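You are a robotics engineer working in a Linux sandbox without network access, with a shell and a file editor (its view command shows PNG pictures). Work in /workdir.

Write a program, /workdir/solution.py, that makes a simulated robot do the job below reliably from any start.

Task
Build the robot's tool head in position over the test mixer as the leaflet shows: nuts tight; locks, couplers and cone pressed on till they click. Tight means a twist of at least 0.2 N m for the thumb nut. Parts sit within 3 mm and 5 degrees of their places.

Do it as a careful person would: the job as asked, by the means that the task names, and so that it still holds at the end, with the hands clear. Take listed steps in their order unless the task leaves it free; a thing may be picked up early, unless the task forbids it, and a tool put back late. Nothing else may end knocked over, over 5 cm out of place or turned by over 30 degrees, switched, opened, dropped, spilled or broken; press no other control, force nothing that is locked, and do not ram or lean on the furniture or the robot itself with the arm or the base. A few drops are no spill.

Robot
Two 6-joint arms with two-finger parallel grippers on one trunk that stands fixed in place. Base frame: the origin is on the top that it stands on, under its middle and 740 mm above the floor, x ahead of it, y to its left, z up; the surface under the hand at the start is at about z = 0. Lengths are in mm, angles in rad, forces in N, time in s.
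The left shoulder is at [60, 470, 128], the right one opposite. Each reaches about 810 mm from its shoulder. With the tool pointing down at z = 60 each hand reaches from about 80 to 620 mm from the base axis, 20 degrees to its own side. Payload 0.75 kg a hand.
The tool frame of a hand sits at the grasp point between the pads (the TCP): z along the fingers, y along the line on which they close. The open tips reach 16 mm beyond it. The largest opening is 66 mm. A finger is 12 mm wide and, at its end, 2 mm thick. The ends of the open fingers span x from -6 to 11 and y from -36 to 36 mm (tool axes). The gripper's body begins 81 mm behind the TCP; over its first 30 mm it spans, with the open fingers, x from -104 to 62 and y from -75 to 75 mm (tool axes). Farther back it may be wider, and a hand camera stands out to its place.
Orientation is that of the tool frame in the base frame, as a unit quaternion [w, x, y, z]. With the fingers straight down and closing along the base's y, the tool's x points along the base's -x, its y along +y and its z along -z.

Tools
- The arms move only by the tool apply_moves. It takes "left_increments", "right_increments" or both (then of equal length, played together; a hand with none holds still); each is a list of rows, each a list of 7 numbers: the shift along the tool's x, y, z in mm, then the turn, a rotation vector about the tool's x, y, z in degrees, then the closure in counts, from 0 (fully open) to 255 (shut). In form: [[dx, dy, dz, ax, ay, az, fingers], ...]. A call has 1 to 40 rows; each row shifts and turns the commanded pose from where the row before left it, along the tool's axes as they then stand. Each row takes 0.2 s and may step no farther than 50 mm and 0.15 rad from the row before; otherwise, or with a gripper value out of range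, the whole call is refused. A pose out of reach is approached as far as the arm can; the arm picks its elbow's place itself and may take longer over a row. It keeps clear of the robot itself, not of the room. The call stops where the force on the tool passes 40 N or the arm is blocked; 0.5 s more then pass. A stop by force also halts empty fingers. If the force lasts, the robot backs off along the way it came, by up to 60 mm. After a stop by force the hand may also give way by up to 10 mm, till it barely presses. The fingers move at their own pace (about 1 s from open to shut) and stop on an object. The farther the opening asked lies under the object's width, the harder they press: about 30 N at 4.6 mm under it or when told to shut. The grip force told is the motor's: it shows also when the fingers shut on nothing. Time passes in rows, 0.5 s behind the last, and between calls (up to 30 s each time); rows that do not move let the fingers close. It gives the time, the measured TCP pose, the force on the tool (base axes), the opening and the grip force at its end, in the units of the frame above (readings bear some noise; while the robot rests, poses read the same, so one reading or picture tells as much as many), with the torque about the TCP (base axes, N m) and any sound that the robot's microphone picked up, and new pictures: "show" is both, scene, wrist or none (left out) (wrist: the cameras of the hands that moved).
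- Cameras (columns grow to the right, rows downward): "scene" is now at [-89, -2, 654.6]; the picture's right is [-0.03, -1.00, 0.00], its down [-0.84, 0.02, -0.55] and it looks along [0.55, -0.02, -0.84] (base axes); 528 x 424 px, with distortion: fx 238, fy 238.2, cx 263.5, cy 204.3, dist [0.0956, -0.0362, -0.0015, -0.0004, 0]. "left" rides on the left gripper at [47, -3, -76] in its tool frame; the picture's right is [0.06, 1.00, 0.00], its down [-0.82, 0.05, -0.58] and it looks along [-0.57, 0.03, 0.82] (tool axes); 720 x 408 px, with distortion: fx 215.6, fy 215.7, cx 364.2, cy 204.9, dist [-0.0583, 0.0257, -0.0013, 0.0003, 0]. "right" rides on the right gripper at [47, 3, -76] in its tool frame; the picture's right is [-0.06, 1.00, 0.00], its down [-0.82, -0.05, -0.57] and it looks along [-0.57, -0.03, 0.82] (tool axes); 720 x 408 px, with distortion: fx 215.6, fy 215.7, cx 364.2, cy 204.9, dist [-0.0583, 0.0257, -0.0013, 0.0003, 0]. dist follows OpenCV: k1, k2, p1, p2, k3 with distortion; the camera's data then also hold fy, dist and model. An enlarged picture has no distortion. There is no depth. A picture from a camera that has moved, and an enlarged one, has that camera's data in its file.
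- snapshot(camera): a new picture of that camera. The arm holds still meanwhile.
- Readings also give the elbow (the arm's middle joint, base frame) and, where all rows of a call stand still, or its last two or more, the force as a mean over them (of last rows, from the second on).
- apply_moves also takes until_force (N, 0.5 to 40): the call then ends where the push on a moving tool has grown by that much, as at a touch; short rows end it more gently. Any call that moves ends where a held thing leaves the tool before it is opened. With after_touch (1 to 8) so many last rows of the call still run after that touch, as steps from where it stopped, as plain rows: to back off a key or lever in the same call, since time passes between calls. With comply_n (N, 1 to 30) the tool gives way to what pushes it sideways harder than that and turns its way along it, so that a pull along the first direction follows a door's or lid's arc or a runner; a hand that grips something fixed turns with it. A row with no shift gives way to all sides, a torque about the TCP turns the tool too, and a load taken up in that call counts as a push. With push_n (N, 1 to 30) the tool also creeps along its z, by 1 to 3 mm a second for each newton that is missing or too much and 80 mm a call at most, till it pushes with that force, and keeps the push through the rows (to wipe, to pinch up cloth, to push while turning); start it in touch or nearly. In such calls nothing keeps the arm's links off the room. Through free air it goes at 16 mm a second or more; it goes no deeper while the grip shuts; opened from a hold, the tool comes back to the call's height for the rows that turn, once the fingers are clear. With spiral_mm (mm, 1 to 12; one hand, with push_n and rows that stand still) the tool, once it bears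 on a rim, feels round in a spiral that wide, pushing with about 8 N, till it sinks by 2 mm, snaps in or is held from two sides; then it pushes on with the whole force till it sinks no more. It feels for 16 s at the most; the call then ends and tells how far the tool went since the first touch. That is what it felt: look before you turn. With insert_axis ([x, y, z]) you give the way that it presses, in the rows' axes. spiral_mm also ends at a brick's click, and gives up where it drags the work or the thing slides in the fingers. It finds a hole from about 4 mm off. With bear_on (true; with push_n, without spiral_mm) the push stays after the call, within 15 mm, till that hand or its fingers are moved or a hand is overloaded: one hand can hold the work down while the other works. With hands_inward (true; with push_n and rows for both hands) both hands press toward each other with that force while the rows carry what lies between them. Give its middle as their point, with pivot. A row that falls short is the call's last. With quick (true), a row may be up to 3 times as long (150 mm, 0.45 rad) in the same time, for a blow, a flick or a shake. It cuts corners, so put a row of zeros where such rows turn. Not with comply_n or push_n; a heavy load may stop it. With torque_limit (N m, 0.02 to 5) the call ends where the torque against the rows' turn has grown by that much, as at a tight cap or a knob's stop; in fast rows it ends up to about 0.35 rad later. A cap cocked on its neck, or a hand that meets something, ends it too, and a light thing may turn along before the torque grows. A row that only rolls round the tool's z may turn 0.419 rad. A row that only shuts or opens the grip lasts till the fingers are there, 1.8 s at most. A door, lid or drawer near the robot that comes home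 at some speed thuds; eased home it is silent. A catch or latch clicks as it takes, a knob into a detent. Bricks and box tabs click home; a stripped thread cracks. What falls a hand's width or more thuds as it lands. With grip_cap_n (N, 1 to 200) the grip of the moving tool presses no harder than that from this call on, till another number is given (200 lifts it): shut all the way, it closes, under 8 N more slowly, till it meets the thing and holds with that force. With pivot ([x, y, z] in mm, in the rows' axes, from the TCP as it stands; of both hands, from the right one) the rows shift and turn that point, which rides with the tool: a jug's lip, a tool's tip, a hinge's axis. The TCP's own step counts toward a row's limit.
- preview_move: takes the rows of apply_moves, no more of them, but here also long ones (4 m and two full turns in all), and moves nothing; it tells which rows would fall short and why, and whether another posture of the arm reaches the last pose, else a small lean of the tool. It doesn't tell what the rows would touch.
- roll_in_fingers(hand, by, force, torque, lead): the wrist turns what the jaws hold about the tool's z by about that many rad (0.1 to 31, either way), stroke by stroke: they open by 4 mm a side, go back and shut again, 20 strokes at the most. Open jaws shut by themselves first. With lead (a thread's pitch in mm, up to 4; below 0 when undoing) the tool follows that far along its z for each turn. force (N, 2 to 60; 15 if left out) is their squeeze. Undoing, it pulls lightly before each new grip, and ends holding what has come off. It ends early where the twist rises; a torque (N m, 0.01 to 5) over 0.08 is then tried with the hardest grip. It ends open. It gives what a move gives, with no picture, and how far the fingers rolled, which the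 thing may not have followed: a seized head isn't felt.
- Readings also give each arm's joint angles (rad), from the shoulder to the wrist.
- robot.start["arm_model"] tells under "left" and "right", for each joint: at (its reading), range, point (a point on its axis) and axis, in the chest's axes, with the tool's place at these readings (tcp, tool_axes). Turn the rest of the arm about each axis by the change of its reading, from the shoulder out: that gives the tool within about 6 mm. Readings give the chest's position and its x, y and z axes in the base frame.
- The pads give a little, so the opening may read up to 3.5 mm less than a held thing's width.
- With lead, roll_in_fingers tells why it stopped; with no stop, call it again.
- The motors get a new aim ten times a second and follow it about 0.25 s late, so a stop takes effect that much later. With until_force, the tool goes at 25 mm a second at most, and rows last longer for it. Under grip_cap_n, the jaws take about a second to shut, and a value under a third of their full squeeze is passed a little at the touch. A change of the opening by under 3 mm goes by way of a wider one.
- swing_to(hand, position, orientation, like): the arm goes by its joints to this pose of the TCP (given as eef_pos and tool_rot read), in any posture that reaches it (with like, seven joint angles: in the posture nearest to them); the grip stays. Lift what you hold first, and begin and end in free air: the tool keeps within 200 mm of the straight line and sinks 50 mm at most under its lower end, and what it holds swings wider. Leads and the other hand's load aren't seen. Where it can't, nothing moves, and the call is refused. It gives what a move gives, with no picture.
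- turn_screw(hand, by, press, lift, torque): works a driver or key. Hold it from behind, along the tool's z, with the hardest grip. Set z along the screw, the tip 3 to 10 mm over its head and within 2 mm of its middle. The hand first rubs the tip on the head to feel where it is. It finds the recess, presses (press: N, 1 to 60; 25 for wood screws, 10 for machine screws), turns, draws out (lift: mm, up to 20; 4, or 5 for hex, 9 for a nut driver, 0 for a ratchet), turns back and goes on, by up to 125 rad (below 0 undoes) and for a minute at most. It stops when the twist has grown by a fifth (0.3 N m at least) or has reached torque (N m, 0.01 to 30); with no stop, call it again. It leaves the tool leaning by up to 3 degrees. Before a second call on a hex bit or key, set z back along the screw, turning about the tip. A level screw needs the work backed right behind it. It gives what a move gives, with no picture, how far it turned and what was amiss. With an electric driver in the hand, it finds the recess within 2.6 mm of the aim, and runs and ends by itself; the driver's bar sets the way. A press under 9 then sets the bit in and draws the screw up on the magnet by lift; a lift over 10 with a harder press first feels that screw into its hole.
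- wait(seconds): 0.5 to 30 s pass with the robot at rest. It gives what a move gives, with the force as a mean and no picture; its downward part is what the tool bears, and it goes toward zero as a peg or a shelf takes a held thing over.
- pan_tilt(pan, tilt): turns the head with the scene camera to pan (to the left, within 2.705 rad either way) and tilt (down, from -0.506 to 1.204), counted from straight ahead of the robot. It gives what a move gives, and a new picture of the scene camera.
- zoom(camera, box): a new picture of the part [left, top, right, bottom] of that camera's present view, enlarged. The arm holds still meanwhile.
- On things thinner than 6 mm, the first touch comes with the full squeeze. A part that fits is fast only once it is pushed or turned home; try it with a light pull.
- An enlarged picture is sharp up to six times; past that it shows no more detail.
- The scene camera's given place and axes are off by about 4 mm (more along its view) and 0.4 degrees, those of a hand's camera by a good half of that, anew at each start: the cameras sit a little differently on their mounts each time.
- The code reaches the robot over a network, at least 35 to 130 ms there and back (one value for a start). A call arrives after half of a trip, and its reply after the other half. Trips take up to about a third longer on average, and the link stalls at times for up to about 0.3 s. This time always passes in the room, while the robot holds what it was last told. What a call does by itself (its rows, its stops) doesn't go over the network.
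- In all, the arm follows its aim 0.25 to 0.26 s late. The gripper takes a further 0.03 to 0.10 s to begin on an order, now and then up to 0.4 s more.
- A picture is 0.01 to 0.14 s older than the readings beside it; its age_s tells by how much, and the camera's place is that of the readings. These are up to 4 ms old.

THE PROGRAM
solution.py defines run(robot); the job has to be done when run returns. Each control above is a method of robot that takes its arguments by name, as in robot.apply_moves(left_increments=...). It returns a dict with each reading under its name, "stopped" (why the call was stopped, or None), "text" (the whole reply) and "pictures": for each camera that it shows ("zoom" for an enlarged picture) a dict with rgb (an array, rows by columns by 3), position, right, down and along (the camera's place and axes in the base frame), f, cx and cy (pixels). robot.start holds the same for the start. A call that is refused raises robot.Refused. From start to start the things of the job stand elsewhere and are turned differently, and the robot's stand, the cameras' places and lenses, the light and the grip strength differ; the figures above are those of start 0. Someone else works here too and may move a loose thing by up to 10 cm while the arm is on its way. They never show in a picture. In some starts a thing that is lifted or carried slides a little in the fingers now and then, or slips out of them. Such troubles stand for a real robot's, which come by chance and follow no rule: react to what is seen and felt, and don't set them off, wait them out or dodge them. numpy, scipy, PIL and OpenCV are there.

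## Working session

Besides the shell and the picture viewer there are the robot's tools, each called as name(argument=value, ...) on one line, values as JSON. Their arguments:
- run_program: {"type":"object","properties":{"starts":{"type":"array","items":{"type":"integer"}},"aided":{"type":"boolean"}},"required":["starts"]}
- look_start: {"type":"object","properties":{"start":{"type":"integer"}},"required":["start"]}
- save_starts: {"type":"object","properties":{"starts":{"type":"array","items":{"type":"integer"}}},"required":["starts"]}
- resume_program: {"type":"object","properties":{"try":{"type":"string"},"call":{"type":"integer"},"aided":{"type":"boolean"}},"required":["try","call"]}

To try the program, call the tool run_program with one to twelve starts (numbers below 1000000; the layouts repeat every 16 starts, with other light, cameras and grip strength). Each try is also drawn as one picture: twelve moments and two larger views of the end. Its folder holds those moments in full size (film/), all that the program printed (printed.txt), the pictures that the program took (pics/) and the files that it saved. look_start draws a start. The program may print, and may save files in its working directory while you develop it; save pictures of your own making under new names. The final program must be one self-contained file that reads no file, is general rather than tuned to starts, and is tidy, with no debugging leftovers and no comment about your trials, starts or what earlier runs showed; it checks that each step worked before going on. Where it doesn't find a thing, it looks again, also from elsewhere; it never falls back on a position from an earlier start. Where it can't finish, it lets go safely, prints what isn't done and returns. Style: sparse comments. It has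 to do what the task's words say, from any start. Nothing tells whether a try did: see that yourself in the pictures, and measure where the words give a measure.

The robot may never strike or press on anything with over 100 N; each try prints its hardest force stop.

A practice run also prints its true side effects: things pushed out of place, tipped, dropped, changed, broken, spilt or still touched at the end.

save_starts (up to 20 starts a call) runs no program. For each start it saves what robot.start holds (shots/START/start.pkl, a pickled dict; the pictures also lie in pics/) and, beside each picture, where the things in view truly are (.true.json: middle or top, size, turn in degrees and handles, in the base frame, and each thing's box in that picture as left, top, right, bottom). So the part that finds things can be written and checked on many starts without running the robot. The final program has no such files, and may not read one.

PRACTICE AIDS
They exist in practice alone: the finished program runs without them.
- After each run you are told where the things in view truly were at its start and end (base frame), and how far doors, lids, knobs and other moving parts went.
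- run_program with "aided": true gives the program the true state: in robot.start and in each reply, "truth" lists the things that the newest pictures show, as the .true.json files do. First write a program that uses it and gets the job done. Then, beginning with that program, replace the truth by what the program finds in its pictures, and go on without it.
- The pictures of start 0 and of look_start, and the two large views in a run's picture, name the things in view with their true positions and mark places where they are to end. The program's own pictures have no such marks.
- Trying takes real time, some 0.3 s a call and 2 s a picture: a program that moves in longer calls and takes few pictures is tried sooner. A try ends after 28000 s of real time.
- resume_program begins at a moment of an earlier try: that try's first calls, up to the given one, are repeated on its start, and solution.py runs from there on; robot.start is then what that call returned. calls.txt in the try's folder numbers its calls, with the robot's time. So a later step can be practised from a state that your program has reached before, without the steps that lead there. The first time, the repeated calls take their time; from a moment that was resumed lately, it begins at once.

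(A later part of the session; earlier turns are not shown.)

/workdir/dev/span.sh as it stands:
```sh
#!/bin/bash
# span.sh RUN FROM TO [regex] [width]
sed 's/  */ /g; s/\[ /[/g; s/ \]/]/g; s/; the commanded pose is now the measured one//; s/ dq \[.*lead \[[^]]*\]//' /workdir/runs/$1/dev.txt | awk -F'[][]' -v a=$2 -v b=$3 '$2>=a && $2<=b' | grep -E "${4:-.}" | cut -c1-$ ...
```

View /workdir/dev/m.png

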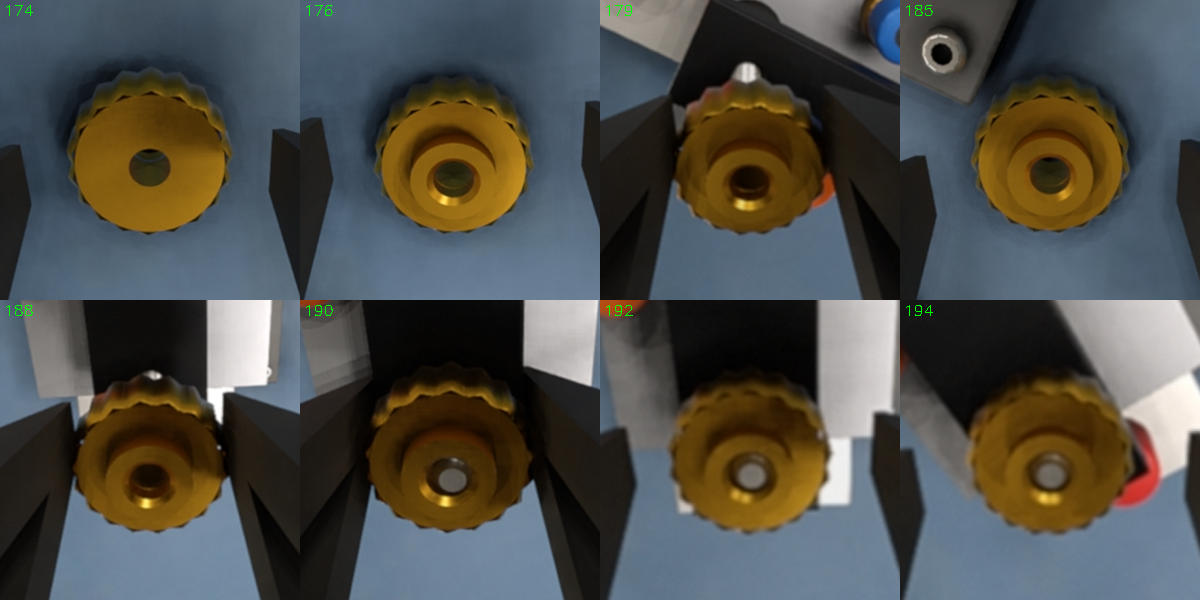

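```bash
cd /workdir; grep -l "left the tool" runs/*/dev.txt runs/*/printed.txt 2>/dev/null; for f in $(grep -l "left the tool" runs/*/dev.txt); do echo == $f; sed 's/  */ /g; s/\[ /[/g; s/ \]/]/g' $f | grep -B5 -A1 "left the tool" | cut -c1-120; done; dev/span.sh 031_start11 1126 1142 'twist|REPLY' 100 | tail -5; ls runs | tr '\n' ' '
```

```text
runs/019_start1/dev.txt
runs/021_start0/dev.txt
runs/022_start0/dev.txt
runs/023_start2/dev.txt
runs/024_start2/dev.txt
runs/025_start2/dev.txt
runs/031_start11/dev.txt
== runs/019_start1/dev.txt
[99] went r [158.8 7.6 67.4] miss [-0.4 -0.6 -4.] [-0.5 0.2 -0.] dq [-0.3 9.2 -1.4 2. 2.3 -0.4] lead [0.3 -51. -14.3 1.7
[100] went r [205.8 -138. 155.5] miss [0.8 0.1 0.6] [-0.1 -0.3 0.] dq [1.5 0.1 -2.6 -5.8 2. 2.] lead [-2.5 -43.2 -5.9 -3
[101] slid 0.91 [-0.5 -0.2 0.2 0.2 0.1 -0.1] snug 0.89
[101] fit#29 held carrier plate 0.89 265 x [-0.1 -0.2 0. 0.1 0. -0.1] sd [0.3 0.1 0.3 0.2 0.3 0.1]
[101] fit#30 dock 0.84 193 x [0.6 -0.8 0.2 -0.1 -0.1 -0.1] sd [0.4 0.2 0.5 0.2 0.2 0.2]
[102] REPLY heard: thud / stopped in row 11 (right hand): the held thing left the tool; the commanded pose is now the me
== runs/021_start0/dev.txt
[97] fit#32 dock 0.83 75 x [0.1 1.4 -0.5 0.1 0.1 0.1] sd [0.4 0.4 0.6 0.2 0.2 0.2]
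[98] went l [287.3 -43.8 239.5] miss [-1.7 2.3 6.4] [-0.4 -0.2 -0.1] dq [-0.8 -15.1 5.6 -1.4 2.1 1.5] lead [1.4 -54.1 0.
[99] went l [287.5 -41.3 228.7] miss [1.3 2.6 5.] [0.1 -0.4 0.3] dq [1.3 -5.9 -7.5 7.8 11.4 -4.7] lead [1.5 -50. -1.3 -5
[100] went l [287.5 -41.3 228.7] miss [2.7 4. 1.5] [0.3 -0.2 0.1] dq [6.1 -7. 5.1 3.7 6.3 3.7] lead [-3.2 -5.8 1.4 -7.3 
[101] went l [287.5 -41.3 228.7] miss [2.7 2.8 3.2] [-0. -0.1 0.2] dq [6. -5.2 -2. 1.5 6.3 1.7] lead [-4.5 -48. -0.4 -8.
[102] REPLY stopped in row 2 (left hand): the held thing left the tool; the commanded pose is now the measured one
== runs/022_start0/dev.txt
[70] went l [367.2 205.9 18.] miss [0. -0.5 0.] [-0. -0.2 0.2] dq [-1.6 -0.4 0.5 1.7 -2.3 -6.7] lead [-2.8 -0.5 -0.9 -1.
[71] ## gripped carrier plate 51.60
[71] off [0.9 0. -0.1 -0. 0. 0.]
[72] went l [366.8 205. 23.9] miss [1.6 -1.8 0.2] [-0.3 -0.2 -0.2] dq [-0.1 2.6 -5. -1.4 -3.6 4.3] lead [-0.4 -42. -22.2
[73] went l [368.3 203.3 69.] miss [0.9 -1. 1.1] [-0.2 0.1 -0.2] dq [1.8 1.2 -6. -4.6 3.2 6.5] lead [2. -43.1 -20.8 -0.6
[74] REPLY stopped in row 14 (left hand): the held thing left the tool; the commanded pose is now the measured one
== runs/023_start2/dev.txt
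[569] ## stroke 6 25.70 -1.31:0.09(-1.3) -0.01:0.05(-1.3) 1.30:0.06(-1.2) 2.60:0.09(-1.3) [-1. -3.5 -0.4]
[571] ## off axis [0.3 0.1 -1.1] 0.13
[572] fit#22 dock 0.80 498 x [0.3 0.1 -0.2 0.2 -0.2 0.1] sd [0.1 0.1 0.3 0.1 0.1 0.1]
[572] fit#23 check thumb nut 0.85 97 x [-0.6 -0.2 -0.8 -0.1 0.6 -0.] sd [0.2 0.1 0.3 0.6 0.5 1.]
[572] ## checked thumb nut 0.85 [-0.6 -0.2 -0.8]
[578] REPLY stopped in row 4 (right hand): the held thing left the tool; the commanded pose is now the measured one
[578] ## stroke 7 25.70 -1.32:0.10(-1.1) -0.02:0.22(-1.2) 1.28:0.17(-0.5) 2.08:0.01(1.7) [-0.5 -0.1 -2.2]
--
[594] went r [292.3 -147.5 186.] miss [0.5 -0.8 -3.5] [-0.7 0.5 0.3] dq [-1.8 10.9 -2.5 -0.8 6.9 -7.6] lead [-4.8 5.5 -8
[595] went r [292.3 -147.5 186.] miss [1.3 1. 0.3] [-0.4 0. 0.1] dq [0.6 9.1 -13. -3.8 9.7 -0.9] lead [-0.1 -17.9 -7.8 0
[596] fit#26 dock 0.82 500 x [0.3 0.5 0. 0. 0.1 0.1] sd [0.1 0.1 0.3 0.1 0.1 0.1]
[596] fit#27 check thumb nut 0.83 97 x [-0.6 -0.1 -1.1 -0.6 0.7 0.] sd [0.2 0.1 0.3 0.6 0.5 1.]
[596] ## checked thumb nut 0.83 [-0.6 -0.1 -1.1]
[602] REPLY stopped in row 1 (right hand): the held thing left the tool; the commanded pose is now the measured one
[602] ## stroke 9 25.70 -1.32:0.20(-1.0) -0.02:0.10(-1.1) 1.29:0.08(2.1) 1.30:0.03(2.2) [0.1 -0.1 0.]
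--
[618] went r [292.3 -147.5 186.] miss [2.9 -0.3 -2.6] [-0.4 -0.1 0.4] dq [-3. 9.1 -3.1 -6.6 -1. -9.2] lead [-6.3 7.2 -4.
[619] went r [292.3 -147.5 186.] miss [2.4 1. -0.4] [-0. 0.1 0.3] dq [-3.8 8.2 -9.6 0.6 2.5 -8.5] lead [-1.4 -17.9 -3.2 
[620] fit#30 dock 0.80 506 x [0.4 0.3 0. 0. 0.1 0.1] sd [0.1 0.1 0.3 0.1 0.1 0.1]
[620] fit#31 check thumb nut 0.83 98 x [-0.4 -0. -1.4 -0.4 -0.1 0.] sd [0.2 0.1 0.3 0.6 0.5 1.]
[620] ## checked thumb nut 0.83 [-0.4 -0. -1.4]
[624] REPLY stopped in row 1 (right hand): the held thing left the tool; the commanded pose is now the measured one
[624] ## stroke 11 25.50 -1.31:0.05(-1.8) -1.30:-0.04(-1.8) [-0.3 -1.8 -0.7]
--
[720] ## stroke 6 25.40 -1.31:-0.04(-1.3) -0.01:0.05(-1.0) 1.29:0.02(-1.3) 2.59:0.07(-1.6) [-1.2 -2.8 0.1]
[722] ## off axis [-0. -0.2 -1.4] 0.18
[723] fit#55 dock 0.80 427 x [-0.3 -0.6 -0.5 0. -0.1 -0.1] sd [0.1 0.2 0.2 0.1 0.1 0.1]
[723] fit#56 check thumb nut 0.84 97 x [-0.3 -0.5 -1.2 -0.1 0.7 0.] sd [0.2 0.1 0.3 0.6 0.5 1.]
[723] ## checked thumb nut 0.84 [-0.3 -0.5 -1.2]
[729] REPLY stopped in row 4 (right hand): the held thing left the tool; the commanded pose is now the measured one
[729] ## stroke 7 25.50 -1.32:0.16(-1.1) -0.03:0.42(-1.1) 1.29:0.07(-0.3) 1.76:0.01(1.4) [-1.3 2.1 1.2]
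== runs/024_start2/dev.txt
[572] went r [292.2 -148.3 205.5] miss [-0.6 -0.8 0.1] [-0.1 0. -0.1] dq [0.3 -2.3 2.6 -0.6 1.3 2.1] lead [2. -38.2 -22.
[573] fit#14 dock 0.79 675 x [0.1 -0.5 -0.3 0. -0.1 0.1] sd [0.1 0.2 0.3 0.1 0.1 0.1]
[573] fit#15 check thumb nut 0.87 93 x [-0.8 -0.3 1.9 -0.3 0.4 -0.] sd [0.2 0.2 0.4 0.8 0.6 1.]
[573] ## checked thumb nut 0.87 [-0.1 -0.9 1.9]
[574] went r [292.1 -148.4 187.5] miss [0.3 0.3 1.3] [0.3 -0.2 -0.1] dq [-0.1 -2.9 -0.6 -0.1 -2. 1.9] lead [0.3 -4.1 -9.
[577] REPLY stopped in row 12 (right hand): the held thing left the tool; the commanded pose is now the measured one
[577] ## stroke 4 26.10 20.50 2.60 1.13 -0.04 [-1.5 2.9 6.9] [-7.4 3. -1.3]
--
[645] fit#30 check thumb nut 0.87 99 x [-0.6 -0. 8.3 -0.6 0.7 0.] sd [0.3 0.2 0.3 0.7 0.6 1.]
[645] ## checked thumb nut 0.87 [-0.2 -0.5 8.3]
[646] went r [291.4 -52. 187.5] miss [-1. -2.1 -0.1] [-0.1 0.2 -0.3] dq [-1. -6.9 11.3 1.7 -1.5 2.7] lead [-0.8 -50.5 11
[647] went r [291.4 -52. 187.5] miss [-0.5 -1.5 -2.1] [0. -0. 0.] dq [-0.2 -7. 18.2 -0.7 -11.7 -0.8] lead [-0.7 -13.4 8.
[648] went r [291.4 -52. 187.5] miss [0. -0. 0.9] [0.3 -0. 0.] dq [-0.8 -3.9 3.2 1.6 -3.8 -1.7] lead [-0.6 -13.4 4.6 5. 
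[651] REPLY heard: pop, pop / stopped in row 7 (right hand): the held thing left the tool; the commanded pose is now the
[651] ## stroke 4 26.70 25.80 3.80 -0.49 -0.05 [-0.5 -3.5 -0.5] [-0.5 0.6 -1.3]
--
[691] went r [291.4 -52. 205.5] miss [0. 1.2 -3.6] [-0.3 -0. 0.2] dq [2.2 7.4 0.5 -2.5 -3.1 -1.8] lead [-1.4 -3.8 -13.9 
[692] fit#31 dock 0.76 658 x [-0.2 -0.3 -0.2 -0. -0.1 -0.] sd [0.1 0.2 0.2 0.1 0.1 0.1]
[692] fit#32 check thumb nut 0.88 93 x [-0.9 -0.4 2.9 -1. 0.1 0.] sd [0.3 0.2 0.3 0.7 0.6 1.]
[692] ## checked thumb nut 0.88 [-0.1 -1. 2.9]
[693] went r [291.5 -52.5 187.5] miss [-0.1 0.7 -0.4] [-0.2 -0. -0.1] dq [1.6 5.4 -7.2 -1.9 5.3 3.6] lead [-6.3 -50.5 0.
[696] REPLY stopped in row 13 (right hand): the held thing left the tool; the commanded pose is now the measured one
[696] ## stroke 4 26.40 26.10 4.30 2.49 0.00 [-2.1 -3.3 0.9] [0.4 -3.1 0.8]
--
[786] fit#41 dock 0.62 680 x [2.9 0.5 -0.6 0.1 -0.3 0.3] sd [0.1 0.3 0.3 0.1 0.1 0.1]
[786] fit#42 check thumb nut 0.85 93 x [0.2 -0.7 0.1 1.2 1.2 -0.] sd [0.3 0.2 0.4 0.7 0.7 1.]
[786] ## checked thumb nut 0.85 [0.7 -0.1 0.1]
[787] went r [292.3 -51.6 203.5] miss [-0. -0.2 1.] [-0.3 0.1 0.6] dq [0.4 3.7 -8.9 -1.3 10.1 -9.8] lead [-5.9 -56.4 -3.
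[788] went r [292.3 -51.6 187.5] miss [-0.1 -0.5 -1.2] [-0.3 0.2 0.4] dq [-0.3 3.1 -0.8 -0.2 4.1 -7.4] lead [-6. -57.7 -
[791] REPLY stopped in row 10 (right hand): the held thing left the tool; the commanded pose is now the measured one
[791] ## stroke 200 25.20 0.00 19.60 0.20 0.02 [-3.4 -4.6 -2.4] [1.6 -8.6 1.6]
[794] went r [292.3 -51.6 203.5] miss [0.8 -0.9 -3.8] [-0.5 0.4 0.1] dq [-3.5 6.7 2.2 2.2 2.1 -4.4] lead [-1.5 -15.2 -17
[795] went r [292.3 -51.6 187.5] miss [0.9 -0.3 -1.5] [-0.4 0.2 0.1] dq [-2.1 6.7 -5.2 -0.1 6.2 -3.9] lead [-0.8 -58.8 -
[798] REPLY stopped in row 12 (right hand): the held thing left the tool; the commanded pose is now the measured one
[798] ## stroke 200 24.40 0.00 19.80 0.43 -0.03 [-2. -2.3 -1.] [0.1 -8.1 0.7]
[801] went r [292.3 -51.6 203.5] miss [0.9 0.8 -3.8] [-0.6 0.1 0.1] dq [0.7 12.3 -6.5 -3.7 4.3 -1.8] lead [-0.4 -17.5 -1
[802] went r [292.3 -51.6 187.5] miss [-0.1 -0.3 -3.4] [-0.5 0.2 -0.1] dq [0.6 6.2 1.6 -2. 1.3 1.9] lead [-5. -61.2 1.4 
[803] went r [292.3 -51.6 187.5] miss [-1. -0.2 -1.7] [-0. 0.3 -0.1] dq [0. -0.1 6. 3.5 -2.9 1.4] lead [-5.1 -63.3 0.9 7
[806] REPLY stopped in row 9 (right hand): the held thing left the tool; the commanded pose is now the measured one
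[806] ## stroke 200 24.30 0.10 19.30 0.18 0.00 [-1.3 -2.9 -2.4] [1.9 -8.5 1.6]
[809] went r [292.3 -51.6 203.5] miss [0.7 -0.2 -3.9] [-0.1 0.2 0.2] dq [-2.6 2.6 9.2 2.1 -8.2 -5.8] lead [-0.6 -21. -16
[810] went r [292.3 -51.6 187.5] miss [0.7 -0.6 -3.4] [-0.3 0.1 -0.1] dq [-1.4 4.4 4.6 -1.4 -2.7 0.1] lead [-0.1 -63.3 -
[811] went r [292.3 -51.6 187.5] miss [-0.8 -0.4 -0.7] [-0.2 0.1 0.4] dq [1.5 -0.3 3. -0.8 0.7 -4.7] lead [0.1 -64.9 -2.
[814] REPLY stopped in row 9 (right hand): the held thing left the tool; the commanded pose is now the measured one
[814] ## stroke 200 25.10 0.00 19.60 0.16 0.00 [-2.3 -3.5 -1.6] [1.4 -8.6 1.7]
[817] went r [292.3 -51.6 203.5] miss [1.1 0.6 -3.9] [-0.7 0.3 0.3] dq [-1. 14.7 -9.8 -1.3 8.3 -5.4] lead [-0.1 -22. -19
[818] went r [292.3 -51.6 187.5] miss [0.1 0.5 -2.1] [-0.4 0.3 0.1] dq [-0.2 9.9 -8.2 0.9 7.9 -1.3] lead [0.1 -64.7 -3.9
[819] went r [292.3 -51.6 187.5] miss [0.3 -0.7 -2.3] [-0.3 0. -0.1] dq [-0.3 2.1 4.6 -2.5 -2. 1.1] lead [0.1 -68.2 -1. 
[820] went r [292.3 -51.6 187.5] miss [-0.6 0.5 -1.6] [0.1 0.2 0.3] dq [-0.5 0.3 5.1 4.2 -5.6 -6.3] lead [0.1 -68.9 -2.6
[823] REPLY stopped in row 12 (right hand): the held thing left the tool; the commanded pose is now the measured one
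[823] ## stroke 200 24.90 0.00 19.90 0.35 0.03 [-3.7 -5.4 -2.5] [0.8 -8.5 1.5]
[826] went r [292.3 -51.6 203.5] miss [1.2 -0.2 -3.8] [-0.5 0.3 -0.] dq [-2.2 9.5 -1.9 -0.8 3. -1.8] lead [0.3 -25.5 -15
[827] went r [292.3 -51.6 187.5] miss [0. 1.2 -2.1] [-0.2 0.3 -0.] dq [-0.4 8.8 -6.5 3. 3.4 0.5] lead [0.7 -69. -4.4 6.3
[828] went r [292.3 -51.6 187.5] miss [0.1 -0.4 -0.8] [0.2 -0.2 0.1] dq [0.1 -5.9 12.1 -2. -11.6 -2.5] lead [0.7 -72.1 -
[831] REPLY stopped in row 11 (right hand): the held thing left the tool; the commanded pose is now the measured one
[831] ## stroke 200 24.50 0.10 19.50 0.20 0.02 [-0.2 -0.9 -0.2] [1.3 -8.3 1.5]
[834] went r [292.3 -51.6 203.5] miss [-0.1 -0.7 -4.4] [-0.8 0.4 0.2] dq [-0.6 9.2 0.4 -0.2 5.3 -4.6] lead [0.8 -28.8 -1
[835] went r [292.3 -51.6 187.5] miss [0.2 1. -1.2] [-0.3 0.4 0.1] dq [-0.7 10.6 -12.4 2.6 10.1 -3.] lead [0.9 -70. -5.6
[838] REPLY stopped in row 12 (right hand): the held thing left the tool; the commanded pose is now the measured one
[838] ## stroke 200 25.20 0.10 20.10 0.34 -0.03 [-2.8 -4.5 -1.5] [1.6 -8.3 1.3]
[841] went r [292.3 -51.6 203.5] miss [0.3 -0. -3.7] [-0.4 0.2 0.5] dq [-0.6 6. 3.2 -0.1 -1.7 -8.8] lead [1. -32. -15.3 
[842] went r [292.3 -51.6 187.5] miss [0.2 0.8 -1.9] [-0.3 0.4 0.4] dq [-1. 9.6 -8.6 2.7 7. -7.5] lead [1.1 -73.5 -2.1 4
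[845] REPLY stopped in row 12 (right hand): the held thing left the tool; the commanded pose is now the measured one
[845] ## stroke 200 25.50 0.10 19.30 0.44 0.01 [-2.9 -6.3 -3.5] [0.7 -7.9 1.2]
[848] went r [292.3 -51.6 203.5] miss [0.7 -0.2 -3.4] [-0.6 0.4 0.3] dq [-1.8 9.9 -4. 0.5 6.1 -7.7] lead [1.3 -34.1 -16.
[849] went r [292.3 -51.6 187.5] miss [0.5 0.1 -2.8] [-0.3 0. -0.2] dq [0.3 5.1 1.5 -2.7 -1.9 3.5] lead [1.7 -76.9 0.9 0
[850] went r [292.3 -51.6 187.5] miss [0.4 -0.7 -0.9] [-0. 0.3 -0.1] dq [-3.2 0.3 2.7 3.7 -0.4 -2.1] lead [-2.9 -78.7 0.
[853] REPLY stopped in row 11 (right hand): the held thing left the tool; the commanded pose is now the measured one
[853] ## stroke 200 24.80 0.00 19.70 0.24 0.03 [-1.7 -2.1 -2.] [1.9 -8.1 2.1]
[856] went r [292.3 -51.6 203.5] miss [0.6 -0.4 -3.9] [-0.7 0.3 0.5] dq [-1. 10. -2.4 -1.2 5.4 -9.7] lead [2.3 -37.6 -15
[857] went r [292.3 -51.6 187.5] miss [0.2 0.1 -2.6] [-0.4 0.2 0.2] dq [-0.3 7.2 -2.2 -0.2 2.8 -3.7] lead [2.5 -78.8 -0.
[858] went r [292.3 -51.6 187.5] miss [-0.3 1. -0.8] [0.1 0.1 0.1] dq [0.9 2.6 -1.2 1.3 -1.8 -0.7] lead [2.5 -81.3 0.2 5
[861] REPLY stopped in row 12 (right hand): the held thing left the tool; the commanded pose is now the measured one
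[861] ## stroke 200 25.30 0.00 19.10 0.29 -0.01 [-3.7 -6. -3.] [1.1 -8.1 1.6]
[864] went r [292.3 -51.6 203.5] miss [0.8 0.2 -3.8] [-0.2 0.3 0.2] dq [-2.9 5.6 4. 3.2 -4.4 -6.3] lead [2.4 -41.1 -14.2
[865] went r [292.3 -51.6 187.5] miss [0.7 -0.1 -3.1] [-0.5 0.1 -0.1] dq [-0.3 7. -0.5 -3.1 0.9 1.] lead [2.9 -82.2 0.6 
[866] went r [292.3 -51.6 187.5] miss [-1.1 0.2 -0.6] [-0.1 -0. 0.2] dq [3.1 0.1 2.1 -2.1 -0.2 -0.3] lead [2.9 -84.6 0.8
[869] REPLY stopped in row 10 (right hand): the held thing left the tool; the commanded pose is now the measured one
[869] ## stroke 200 25.20 0.00 19.10 0.24 0.02 [-4.1 -6. -3.6] [0.8 -8.5 1.7]
[872] went r [292.3 -51.6 203.5] miss [1.4 0.2 -3.4] [-0.2 0.1 0.2] dq [-2.3 5.4 3. -0.7 -5.3 -5.8] lead [2.4 -43. -15.6
[873] went r [292.3 -51.6 187.5] miss [0.6 0.6 -3.3] [-0.2 0.2 0.2] dq [-0.8 6.9 0.3 0.4 -2.2 -3.8] lead [2.8 -84.7 0.1 
[874] went r [292.3 -51.6 187.5] miss [0.7 -0.1 -1.4] [-0.2 -0.1 0.2] dq [0.1 3.3 -0.6 -3.6 0.1 -3.2] lead [2.9 -87.1 0.
[877] REPLY stopped in row 12 (right hand): the held thing left the tool; the commanded pose is now the measured one
[877] ## stroke 200 24.90 0.20 19.20 0.43 -0.01 [-3.3 -4.3 -3.2] [0.7 -8. 1.1]
[880] went r [292.3 -51.6 203.5] miss [0.6 -0.1 -3.7] [-0.4 0.1 0.2] dq [-0.1 6. 3.2 -3. -1.9 -3.9] lead [3. -44.9 -16.7
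[881] went r [292.3 -51.6 187.5] miss [-0.4 -0.9 -2.7] [-0.1 0.2 0.3] dq [-1.2 -0.9 10.7 2.1 -6.1 -6.7] lead [3. -88.3 0
[882] went r [292.3 -51.6 187.5] miss [-0.1 -0.8 -0.6] [-0.2 0.1 0.4] dq [-0.5 -0.4 2.7 -0.7 0.9 -6.6] lead [3.1 -73.4 -
[885] REPLY stopped in row 12 (right hand): the held thing left the tool; the commanded pose is now the measured one
[885] ## stroke 200 25.10 0.00 19.60 0.43 0.00 [-3.3 -4.9 -2.1] [0.5 -7.9 0.9]
[888] went r [292.3 -51.6 203.5] miss [0.6 -0.4 -3.6] [-0.6 0.1 0.1] dq [0. 7.6 0.3 -3.7 2.2 -2.3] lead [3.3 -47. -17.8 
[889] went r [292.3 -51.6 187.5] miss [-1. -0. -2.4] [-0.2 0.2 -0.2] dq [0.9 1.5 5.9 1.7 -3.2 4.1] lead [3. -87.9 -4.2 7
[890] went r [292.3 -51.6 187.5] miss [0.5 0.5 -0.3] [0.1 -0.2 -0.1] dq [0.6 0.6 0.1 -2.7 -3.2 1.8] lead [-1.4 -88.5 -6.
[893] REPLY stopped in row 10 (right hand): the held thing left the tool; the commanded pose is now the measured one
[893] ## stroke 200 25.00 0.00 20.10 0.22 0.03 [-3.4 -3.9 -1.6] [2.8 -8.2 1.9]
[896] went r [292.3 -51.6 203.5] miss [1. -0.4 -2.9] [-0.3 0.3 0.1] dq [-3. 5.4 1.5 1.5 -0.5 -5.] lead [3. -49.7 -17.9 7
[897] went r [292.3 -51.6 187.5] miss [0.7 -0.6 -2.1] [-0.3 0. -0.3] dq [-0.9 3.3 2. -2.6 -0.5 4.9] lead [3.6 -88.7 -6.3
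[898] went r [292.3 -51.6 187.5] miss [0.5 -0.1 -1.2] [-0.2 0.1 -0.1] dq [-0.7 3.2 -0.9 -0.9 1.2 0.3] lead [3.7 -89.8 -7
[901] REPLY stopped in row 12 (right hand): the held thing left the tool; the commanded pose is now the measured one
[901] ## stroke 200 24.90 0.00 19.90 0.30 -0.02 [-0.9 0.4 1.] [2.2 -7.9 1.3]
[904] went r [292.3 -51.6 203.5] miss [0.2 -1.2 -3.2] [-0.8 0.4 -0.] dq [-1.6 8.4 -2.3 -0.2 9. -1.5] lead [3.9 -51.5 -18
[905] went r [292.3 -51.6 187.5] miss [0.1 0.8 -2.9] [-0.3 0.3 -0.1] dq [-0.1 8.7 -3.7 1.4 1.9 1.] lead [4.2 -91. -6.7 7
[906] went r [292.3 -51.6 187.5] miss [-0. -0.2 -2.3] [-0.3 0. 0.2] dq [0.9 3. 3.2 -2.5 -1.6 -2.2] lead [4.2 -94. -5.4 2
[907] went r [292.3 -51.6 187.5] miss [-0.4 0.1 -0.9] [0.2 0.1 -0.1] dq [-0.7 -1.7 5.8 3. -5.5 0.7] lead [-0.4 -95.1 -6.
[910] REPLY stopped in row 11 (right hand): the held thing left the tool; the commanded pose is now the measured one
[910] ## stroke 200 24.30 0.00 19.80 0.21 0.04 [-1.2 -1.4 -0.3] [1.6 -8.2 1.7]
--
[1040] ## stroke 4 26.30 19.70 1.50 0.09 0.05 [1.1 -2.8 -1.6] [-4.5 22.5 7.7]
[1043] went r [291.4 -52.1 203.5] miss [-4. 3.2 -8.2] [-0.6 0.8 1.3] dq [7.6 14.9 4. 6.9 -3.7 -15.4] lead [-2. -47. -7.3
[1044] went r [291.4 -52.1 187.5] miss [-4.5 0.4 5.7] [0.5 0. 0.7] dq [7. -11.9 -0.4 4.3 5.5 -5.1] lead [-3.5 -74.4 -8.8
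[1045] went r [291.4 -52.1 187.5] miss [-2.9 1.6 -6.9] [-0.6 0.6 0.5] dq [5.1 12.1 3.8 4.2 -1.2 -3.3] lead [-4.9 -1.9 -8
[1046] went r [291.4 -52.1 187.5] miss [-3.1 0.2 3.7] [0.5 -0.2 0.5] dq [5.8 -12.2 6.8 0.4 -3.7 -3.2] lead [-5.9 -70.9 -
[1049] REPLY stopped in row 8 (right hand): the held thing left the tool; the commanded pose is now the measured one
[1049] ## stroke 4 26.10 26.20 8.30 -0.23 -0.01 [-4.2 -8.3 -0.3] [-0. 0. 5.9]
[1052] went r [291.4 -52.1 187.5] miss [0. 2.4 -6.7] [-0.5 0.1 0.6] dq [3.6 14.3 -0.3 -3. -6.6 -7.5] lead [-2.6 -5.4 -18
[1053] went r [291.4 -52.1 187.5] miss [-0.3 1.7 3.2] [0.3 -0.2 0.7] dq [2.2 0.7 -11.9 -0. 4.6 -10.] lead [-7.8 -67.4 -1
[1054] went r [291.4 -52.1 187.5] miss [-0.9 0.8 2.3] [0.3 -0.1 0.4] dq [2. -2.4 -4. 1. 1.6 -5.4] lead [-8.2 -67.7 -8.8 
[1057] REPLY stopped in row 12 (right hand): the held thing left the tool; the commanded pose is now the measured one
[1057] ## stroke 200 25.20 0.00 18.50 0.44 -0.01 [-2.7 -6.4 -2.7] [-0.5 -9. 5.9]
[1060] went r [291.4 -52.1 203.5] miss [0.7 -0.4 -8.3] [-1.1 0.6 0.] dq [-1.5 16.9 1. -0.4 4.5 -2.] lead [-4.1 -8.9 -18.
[1061] went r [291.4 -52.1 187.5] miss [-0.4 0.3 1.2] [0.3 -0.1 0.] dq [0.6 -3.7 1.7 1. -2.6 0.6] lead [-3.8 -66.8 -7.4 
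[1064] REPLY stopped in row 12 (right hand): the held thing left the tool; the commanded pose is now the measured one
[1064] ## stroke 200 25.30 0.20 19.10 0.39 0.00 [-4.2 -6.7 -3.7] [-0.7 -9. 5.6]
== runs/025_start2/dev.txt
[512] went r [292.2 -148.4 187.5] miss [0.7 -0.3 -0.9] [-0.2 -0.2 0.1] dq [0.5 1.5 1.1 -4.6 -1.5 -0.2] lead [-2.6 -17.7 
[515] REPLY heard: pop, pop
[515] ## stroke 28.30 26.00 2.30 4.99 0.02 [3.2 5.6 0.3] [-0.1 -1.4 -2.4]
[518] ## truth [290.0, -149.0, 178.0] 139.00 0
[519] went r [292.2 -148.4 187.5] miss [-0.9 -0.4 0.5] [-0.1 0. -0.] dq [1.9 -1.7 0.5 -1.1 2.7 2.6] lead [1.8 -3.7 -8.7 
[522] REPLY stopped in row 9 (right hand): the held thing left the tool; the commanded pose is now the measured one
[522] ## stroke 26.80 26.40 1.60 2.75 -0.02 [-0.6 -0.5 -0.5] [0.1 0.5 -1.5]
[525] ## truth [290.0, -149.0, 178.0] 25.00 0
[528] REPLY stopped in row 13 (right hand): the held thing left the tool; the commanded pose is now the measured one
[528] ## stroke 26.60 26.50 0.70 4.99 -0.02 [0.4 -0.1 0.3] [-0.5 -0.4 -1.7]
[531] ## truth [290.0, -149.0, 177.0] 144.00 0
[532] went r [292.2 -148.4 187.5] miss [-0.5 -0.8 -1.9] [-0.1 0.4 -0.1] dq [-2.1 1.4 4.7 3.7 -0.5 -1.6] lead [-3. -18.3 
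[535] REPLY stopped in row 8 (right hand): the held thing left the tool; the commanded pose is now the measured one
[535] ## stroke 26.70 26.20 9.80 2.23 -0.01 [1.5 0.4 1.8] [-0.1 0.2 -2.4]
[538] ## truth [290.0, -149.0, 177.0] 48.00 0
[539] went r [292.2 -148.4 187.5] miss [-0.1 0.5 -0.8] [-0. -0.1 1.7] dq [2. 0.8 1.7 -1.8 -3.6 -28.2] lead [1.8 -18.3 -1
[542] REPLY stopped in row 8 (right hand): the held thing left the tool; the commanded pose is now the measured one
[542] ## stroke 26.70 25.70 6.30 2.35 0.00 [-2.3 -3.7 0.1] [-0.3 0.2 -1.9]
[545] ## truth [290.0, -149.0, 177.0] -40.00 0
[548] ## stroke 26.70 26.40 2.40 4.99 0.06 [-0.3 0.6 0.2] [-0.8 0.2 -2.1]
[551] ## truth [290.0, -149.0, 176.0] 56.00 0
[552] went r [292.2 -148.4 187.5] miss [0.2 0.4 -0.6] [0.1 0.2 0.4] dq [-1.8 2.4 -1. 3.5 -0.5 -8.5] lead [-3. -18.3 -11.
[555] REPLY stopped in row 13 (right hand): the held thing left the tool; the commanded pose is now the measured one
[555] ## stroke 26.20 26.50 0.60 4.99 -0.01 [1.1 0.4 -0.2] [-0.2 -0. -1.9]
--
[566] went r [292.2 -148.4 187.5] miss [-1.3 0.1 -1.7] [-0.1 0.4 0.3] dq [0.8 2.2 2.9 3.8 0.4 -5.] lead [2. -18.3 -11.3 
[567] went r [292.2 -148.4 187.5] miss [0.2 -0.5 -1.6] [-0.1 0.1 0.] dq [-1.3 1.7 3.1 -0. -1.7 -2.1] lead [-2.6 -18.3 -1
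[569] ## stroke 29.80 29.80 2.10 0.00 -0.01 [1.4 4. 1.6] [-1.3 -0.6 -2.5]
[572] ## truth [289.0, -149.0, 174.0] -130.00 0
[573] went r [292.2 -148.4 187.5] miss [-0.7 -0.1 -1.2] [-0.2 0.2 0.1] dq [0.8 2.4 1. 1. 1.5 -0.3] lead [2.1 -18.3 -13.4
[576] REPLY stopped in row 8 (right hand): the held thing left the tool; the commanded pose is now the measured one
[576] ## stroke 26.40 26.30 2.30 2.32 -0.02 [0.3 1.9 2.3] [-0.2 0.3 -1.6]
--
[808] fit#28 check thumb nut 0.86 100 x [-0.3 -0.4 8. -0.1 0.7 0.] sd [0.3 0.2 0.3 0.7 0.5 1.]
[808] ## checked thumb nut 0.86 [0.2 -0.5 8.]
[809] ## truth [291.0, -52.0, 179.0] -39.00 0
[810] went r [291.8 -52. 187.5] miss [-0.2 -1.2 -1.] [-0.2 -0.2 0.1] dq [0.9 -2.8 7.6 -3.7 -3. -0.7] lead [2.3 -19.5 1.5
[811] went r [291.8 -52. 187.5] miss [0.1 0.1 0.9] [0.2 0.1 -0.1] dq [-1.3 -1.6 -0.4 2.8 -0.7 -0.1] lead [-2.4 -11.1 -1.
[814] REPLY stopped in row 10 (right hand): the held thing left the tool; the commanded pose is now the measured one
[814] ## stroke 26.40 26.30 1.40 3.11 0.01 [-2.1 -4.8 0.2] [-2. -0.5 -0.5]
[817] ## truth [290.0, -52.0, 179.0] -156.00 0
[818] went r [291.8 -52. 187.5] miss [0.5 0. -1.] [-0.2 0. 1.4] dq [-0.4 3.3 -1.7 -0.7 1.3 -25.6] lead [-2.1 -11.6 -1.1 
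[821] REPLY stopped in row 7 (right hand): the held thing left the tool; the commanded pose is now the measured one
[821] ## stroke 26.70 26.70 1.30 1.92 0.01 [1.6 2.1 2.5] [-0.2 0.8 -5.4]
[824] ## truth [289.0, -53.0, 178.0] 118.00 0
[825] went r [291.8 -52. 187.5] miss [-0. -0.7 -1.2] [-0.3 0.1 1.6] dq [0.1 1.9 1.1 -1.3 2.5 -27.8] lead [2.4 -46.1 -0.5
[828] REPLY stopped in row 9 (right hand): the held thing left the tool; the commanded pose is now the measured one
[828] ## stroke 27.10 25.80 5.30 2.50 -0.01 [-0.9 -3.6 0.1] [-0.7 -1.1 -1.3]
[831] ## truth [289.0, -53.0, 178.0] 24.00 0
[834] REPLY stopped in row 13 (right hand): the held thing left the tool; the commanded pose is now the measured one
[834] ## stroke 27.10 26.30 1.00 5.00 0.02 [-1.8 -4.7 -2.9] [-0.3 -0.5 -1.4]
--
[840] went r [291.8 -52. 187.5] miss [-0.7 -0.4 -0.1] [-0.3 0.1 0.] dq [0.9 1.8 -2.5 0.1 6. 0.6] lead [-2.5 -46.8 -4.8 4
[843] REPLY heard: pop
[843] ## stroke 26.60 25.90 2.50 5.00 0.02 [5.7 10.7 1.4] [0.3 -2.1 0.1]
[846] ## truth [289.0, -53.0, 177.0] -154.00 0
[847] went r [291.8 -52. 187.5] miss [0.3 -0.3 -1.1] [-0. -0.3 0.2] dq [1.1 -1.8 6.6 -4.2 -6.2 -3.2] lead [1.7 -11.6 -4.
[850] REPLY stopped in row 8 (right hand): the held thing left the tool; the commanded pose is now the measured one
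[850] ## stroke 26.90 26.50 2.40 2.28 -0.03 [-1.3 -2.4 -0.6] [-0.4 -0.5 -2.9]
[853] ## truth [289.0, -53.0, 176.0] 101.00 0
[854] went r [291.8 -52. 187.5] miss [-0.9 0.1 -1.4] [-0.2 0.1 0.8] dq [1.7 2.8 0.4 0.2 1.8 -12.7] lead [-2.9 -32.5 -6.3
[857] ## stroke 26.10 26.20 2.80 4.99 0.04 [5.5 10.6 2.6] [0.2 -0.9 -1.]
[860] ## truth [289.0, -53.0, 176.0] 179.00 0
[863] REPLY stopped in row 8 (right hand): the held thing left the tool; the commanded pose is now the measured one
[863] ## stroke 27.00 26.30 1.70 2.30 -0.02 [3.2 5.9 4.2] [-0.1 0.8 -0.8]
== runs/031_start11/dev.txt
[602] went r [135.6 -149.3 20.] miss [0.6 -0.8 1.2] [0.2 -0.1 -0.2] dq [-2.1 -6.9 4.6 -0.4 -1.8 2.4] lead [1.3 -2.2 2.6 
[603] ## gripped thumb nut 25.60
[603] off [-1.1 0. 0.6 -0. 0.2 -0.]
[604] went r [135.7 -150.4 26.6] miss [0.4 0.5 -0.5] [-0. -0. -0.] dq [-0.5 2.8 -1.6 -0.5 -1.2 0.3] lead [-0. -32.3 -9.1
[605] went r [136.1 -149.9 71.] miss [-0.9 -2.8 -2.] [-0.1 0.1 -0.1] dq [-0.2 -4.3 12.9 1.7 -7.1 0.9] lead [-2.7 -33.3 -
[606] REPLY heard: thud / stopped in row 16 (right hand): the held thing left the tool; the commanded pose is now the me
[606] ## TROUBLE the thumb nut slipped from the fingers
[1135] ## twist 25.10 -3.96 -0.56 0.04 [-0.6 -0.8 -4.6]
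[1136] ## twist 25.10 -3.98 -0.44 0.04 [-0.8 -1.2 -4.5]
[1137] ## twist 25.40 -4.00 -0.34 0.26 [-0.7 -1.4 -4.5]
[1138] ## twist 25.80 -4.01 -0.26 0.85 [-0.2 -1.5 -4.8]
[1139] ## twist 27.00 -4.02 -0.19 0.71 [-0.3 -3.1 -4.8]
002_start1 003_start0 004_start0 005_start0 006_start0 007_start0 008_start0 008_start16 009_start0 009_start16 010_start0 010_start1 010_start2 010_start3 011_start0 011_start1 011_start2 011_start3 011_start4 011_start5 011_start6 011_start7 012_start4 013_start4 014_start13 015_start0 015_start1 016_start0 017_start0 018_start0 019_start0 019_start1 020_start0 021_start0 022_start0 022_start2 022_start3 022_start6 023_start2 024_start2 025_start2 026_start2 027_start2 028_start0 028_start1 028_start3 028_start4 028_start5 028_start7 029_start0 030_start0 031_start10 031_start11 031_start12 031_start14 031_start15 031_start17 031_start22 031_start29 031_start8 031_start9 
```

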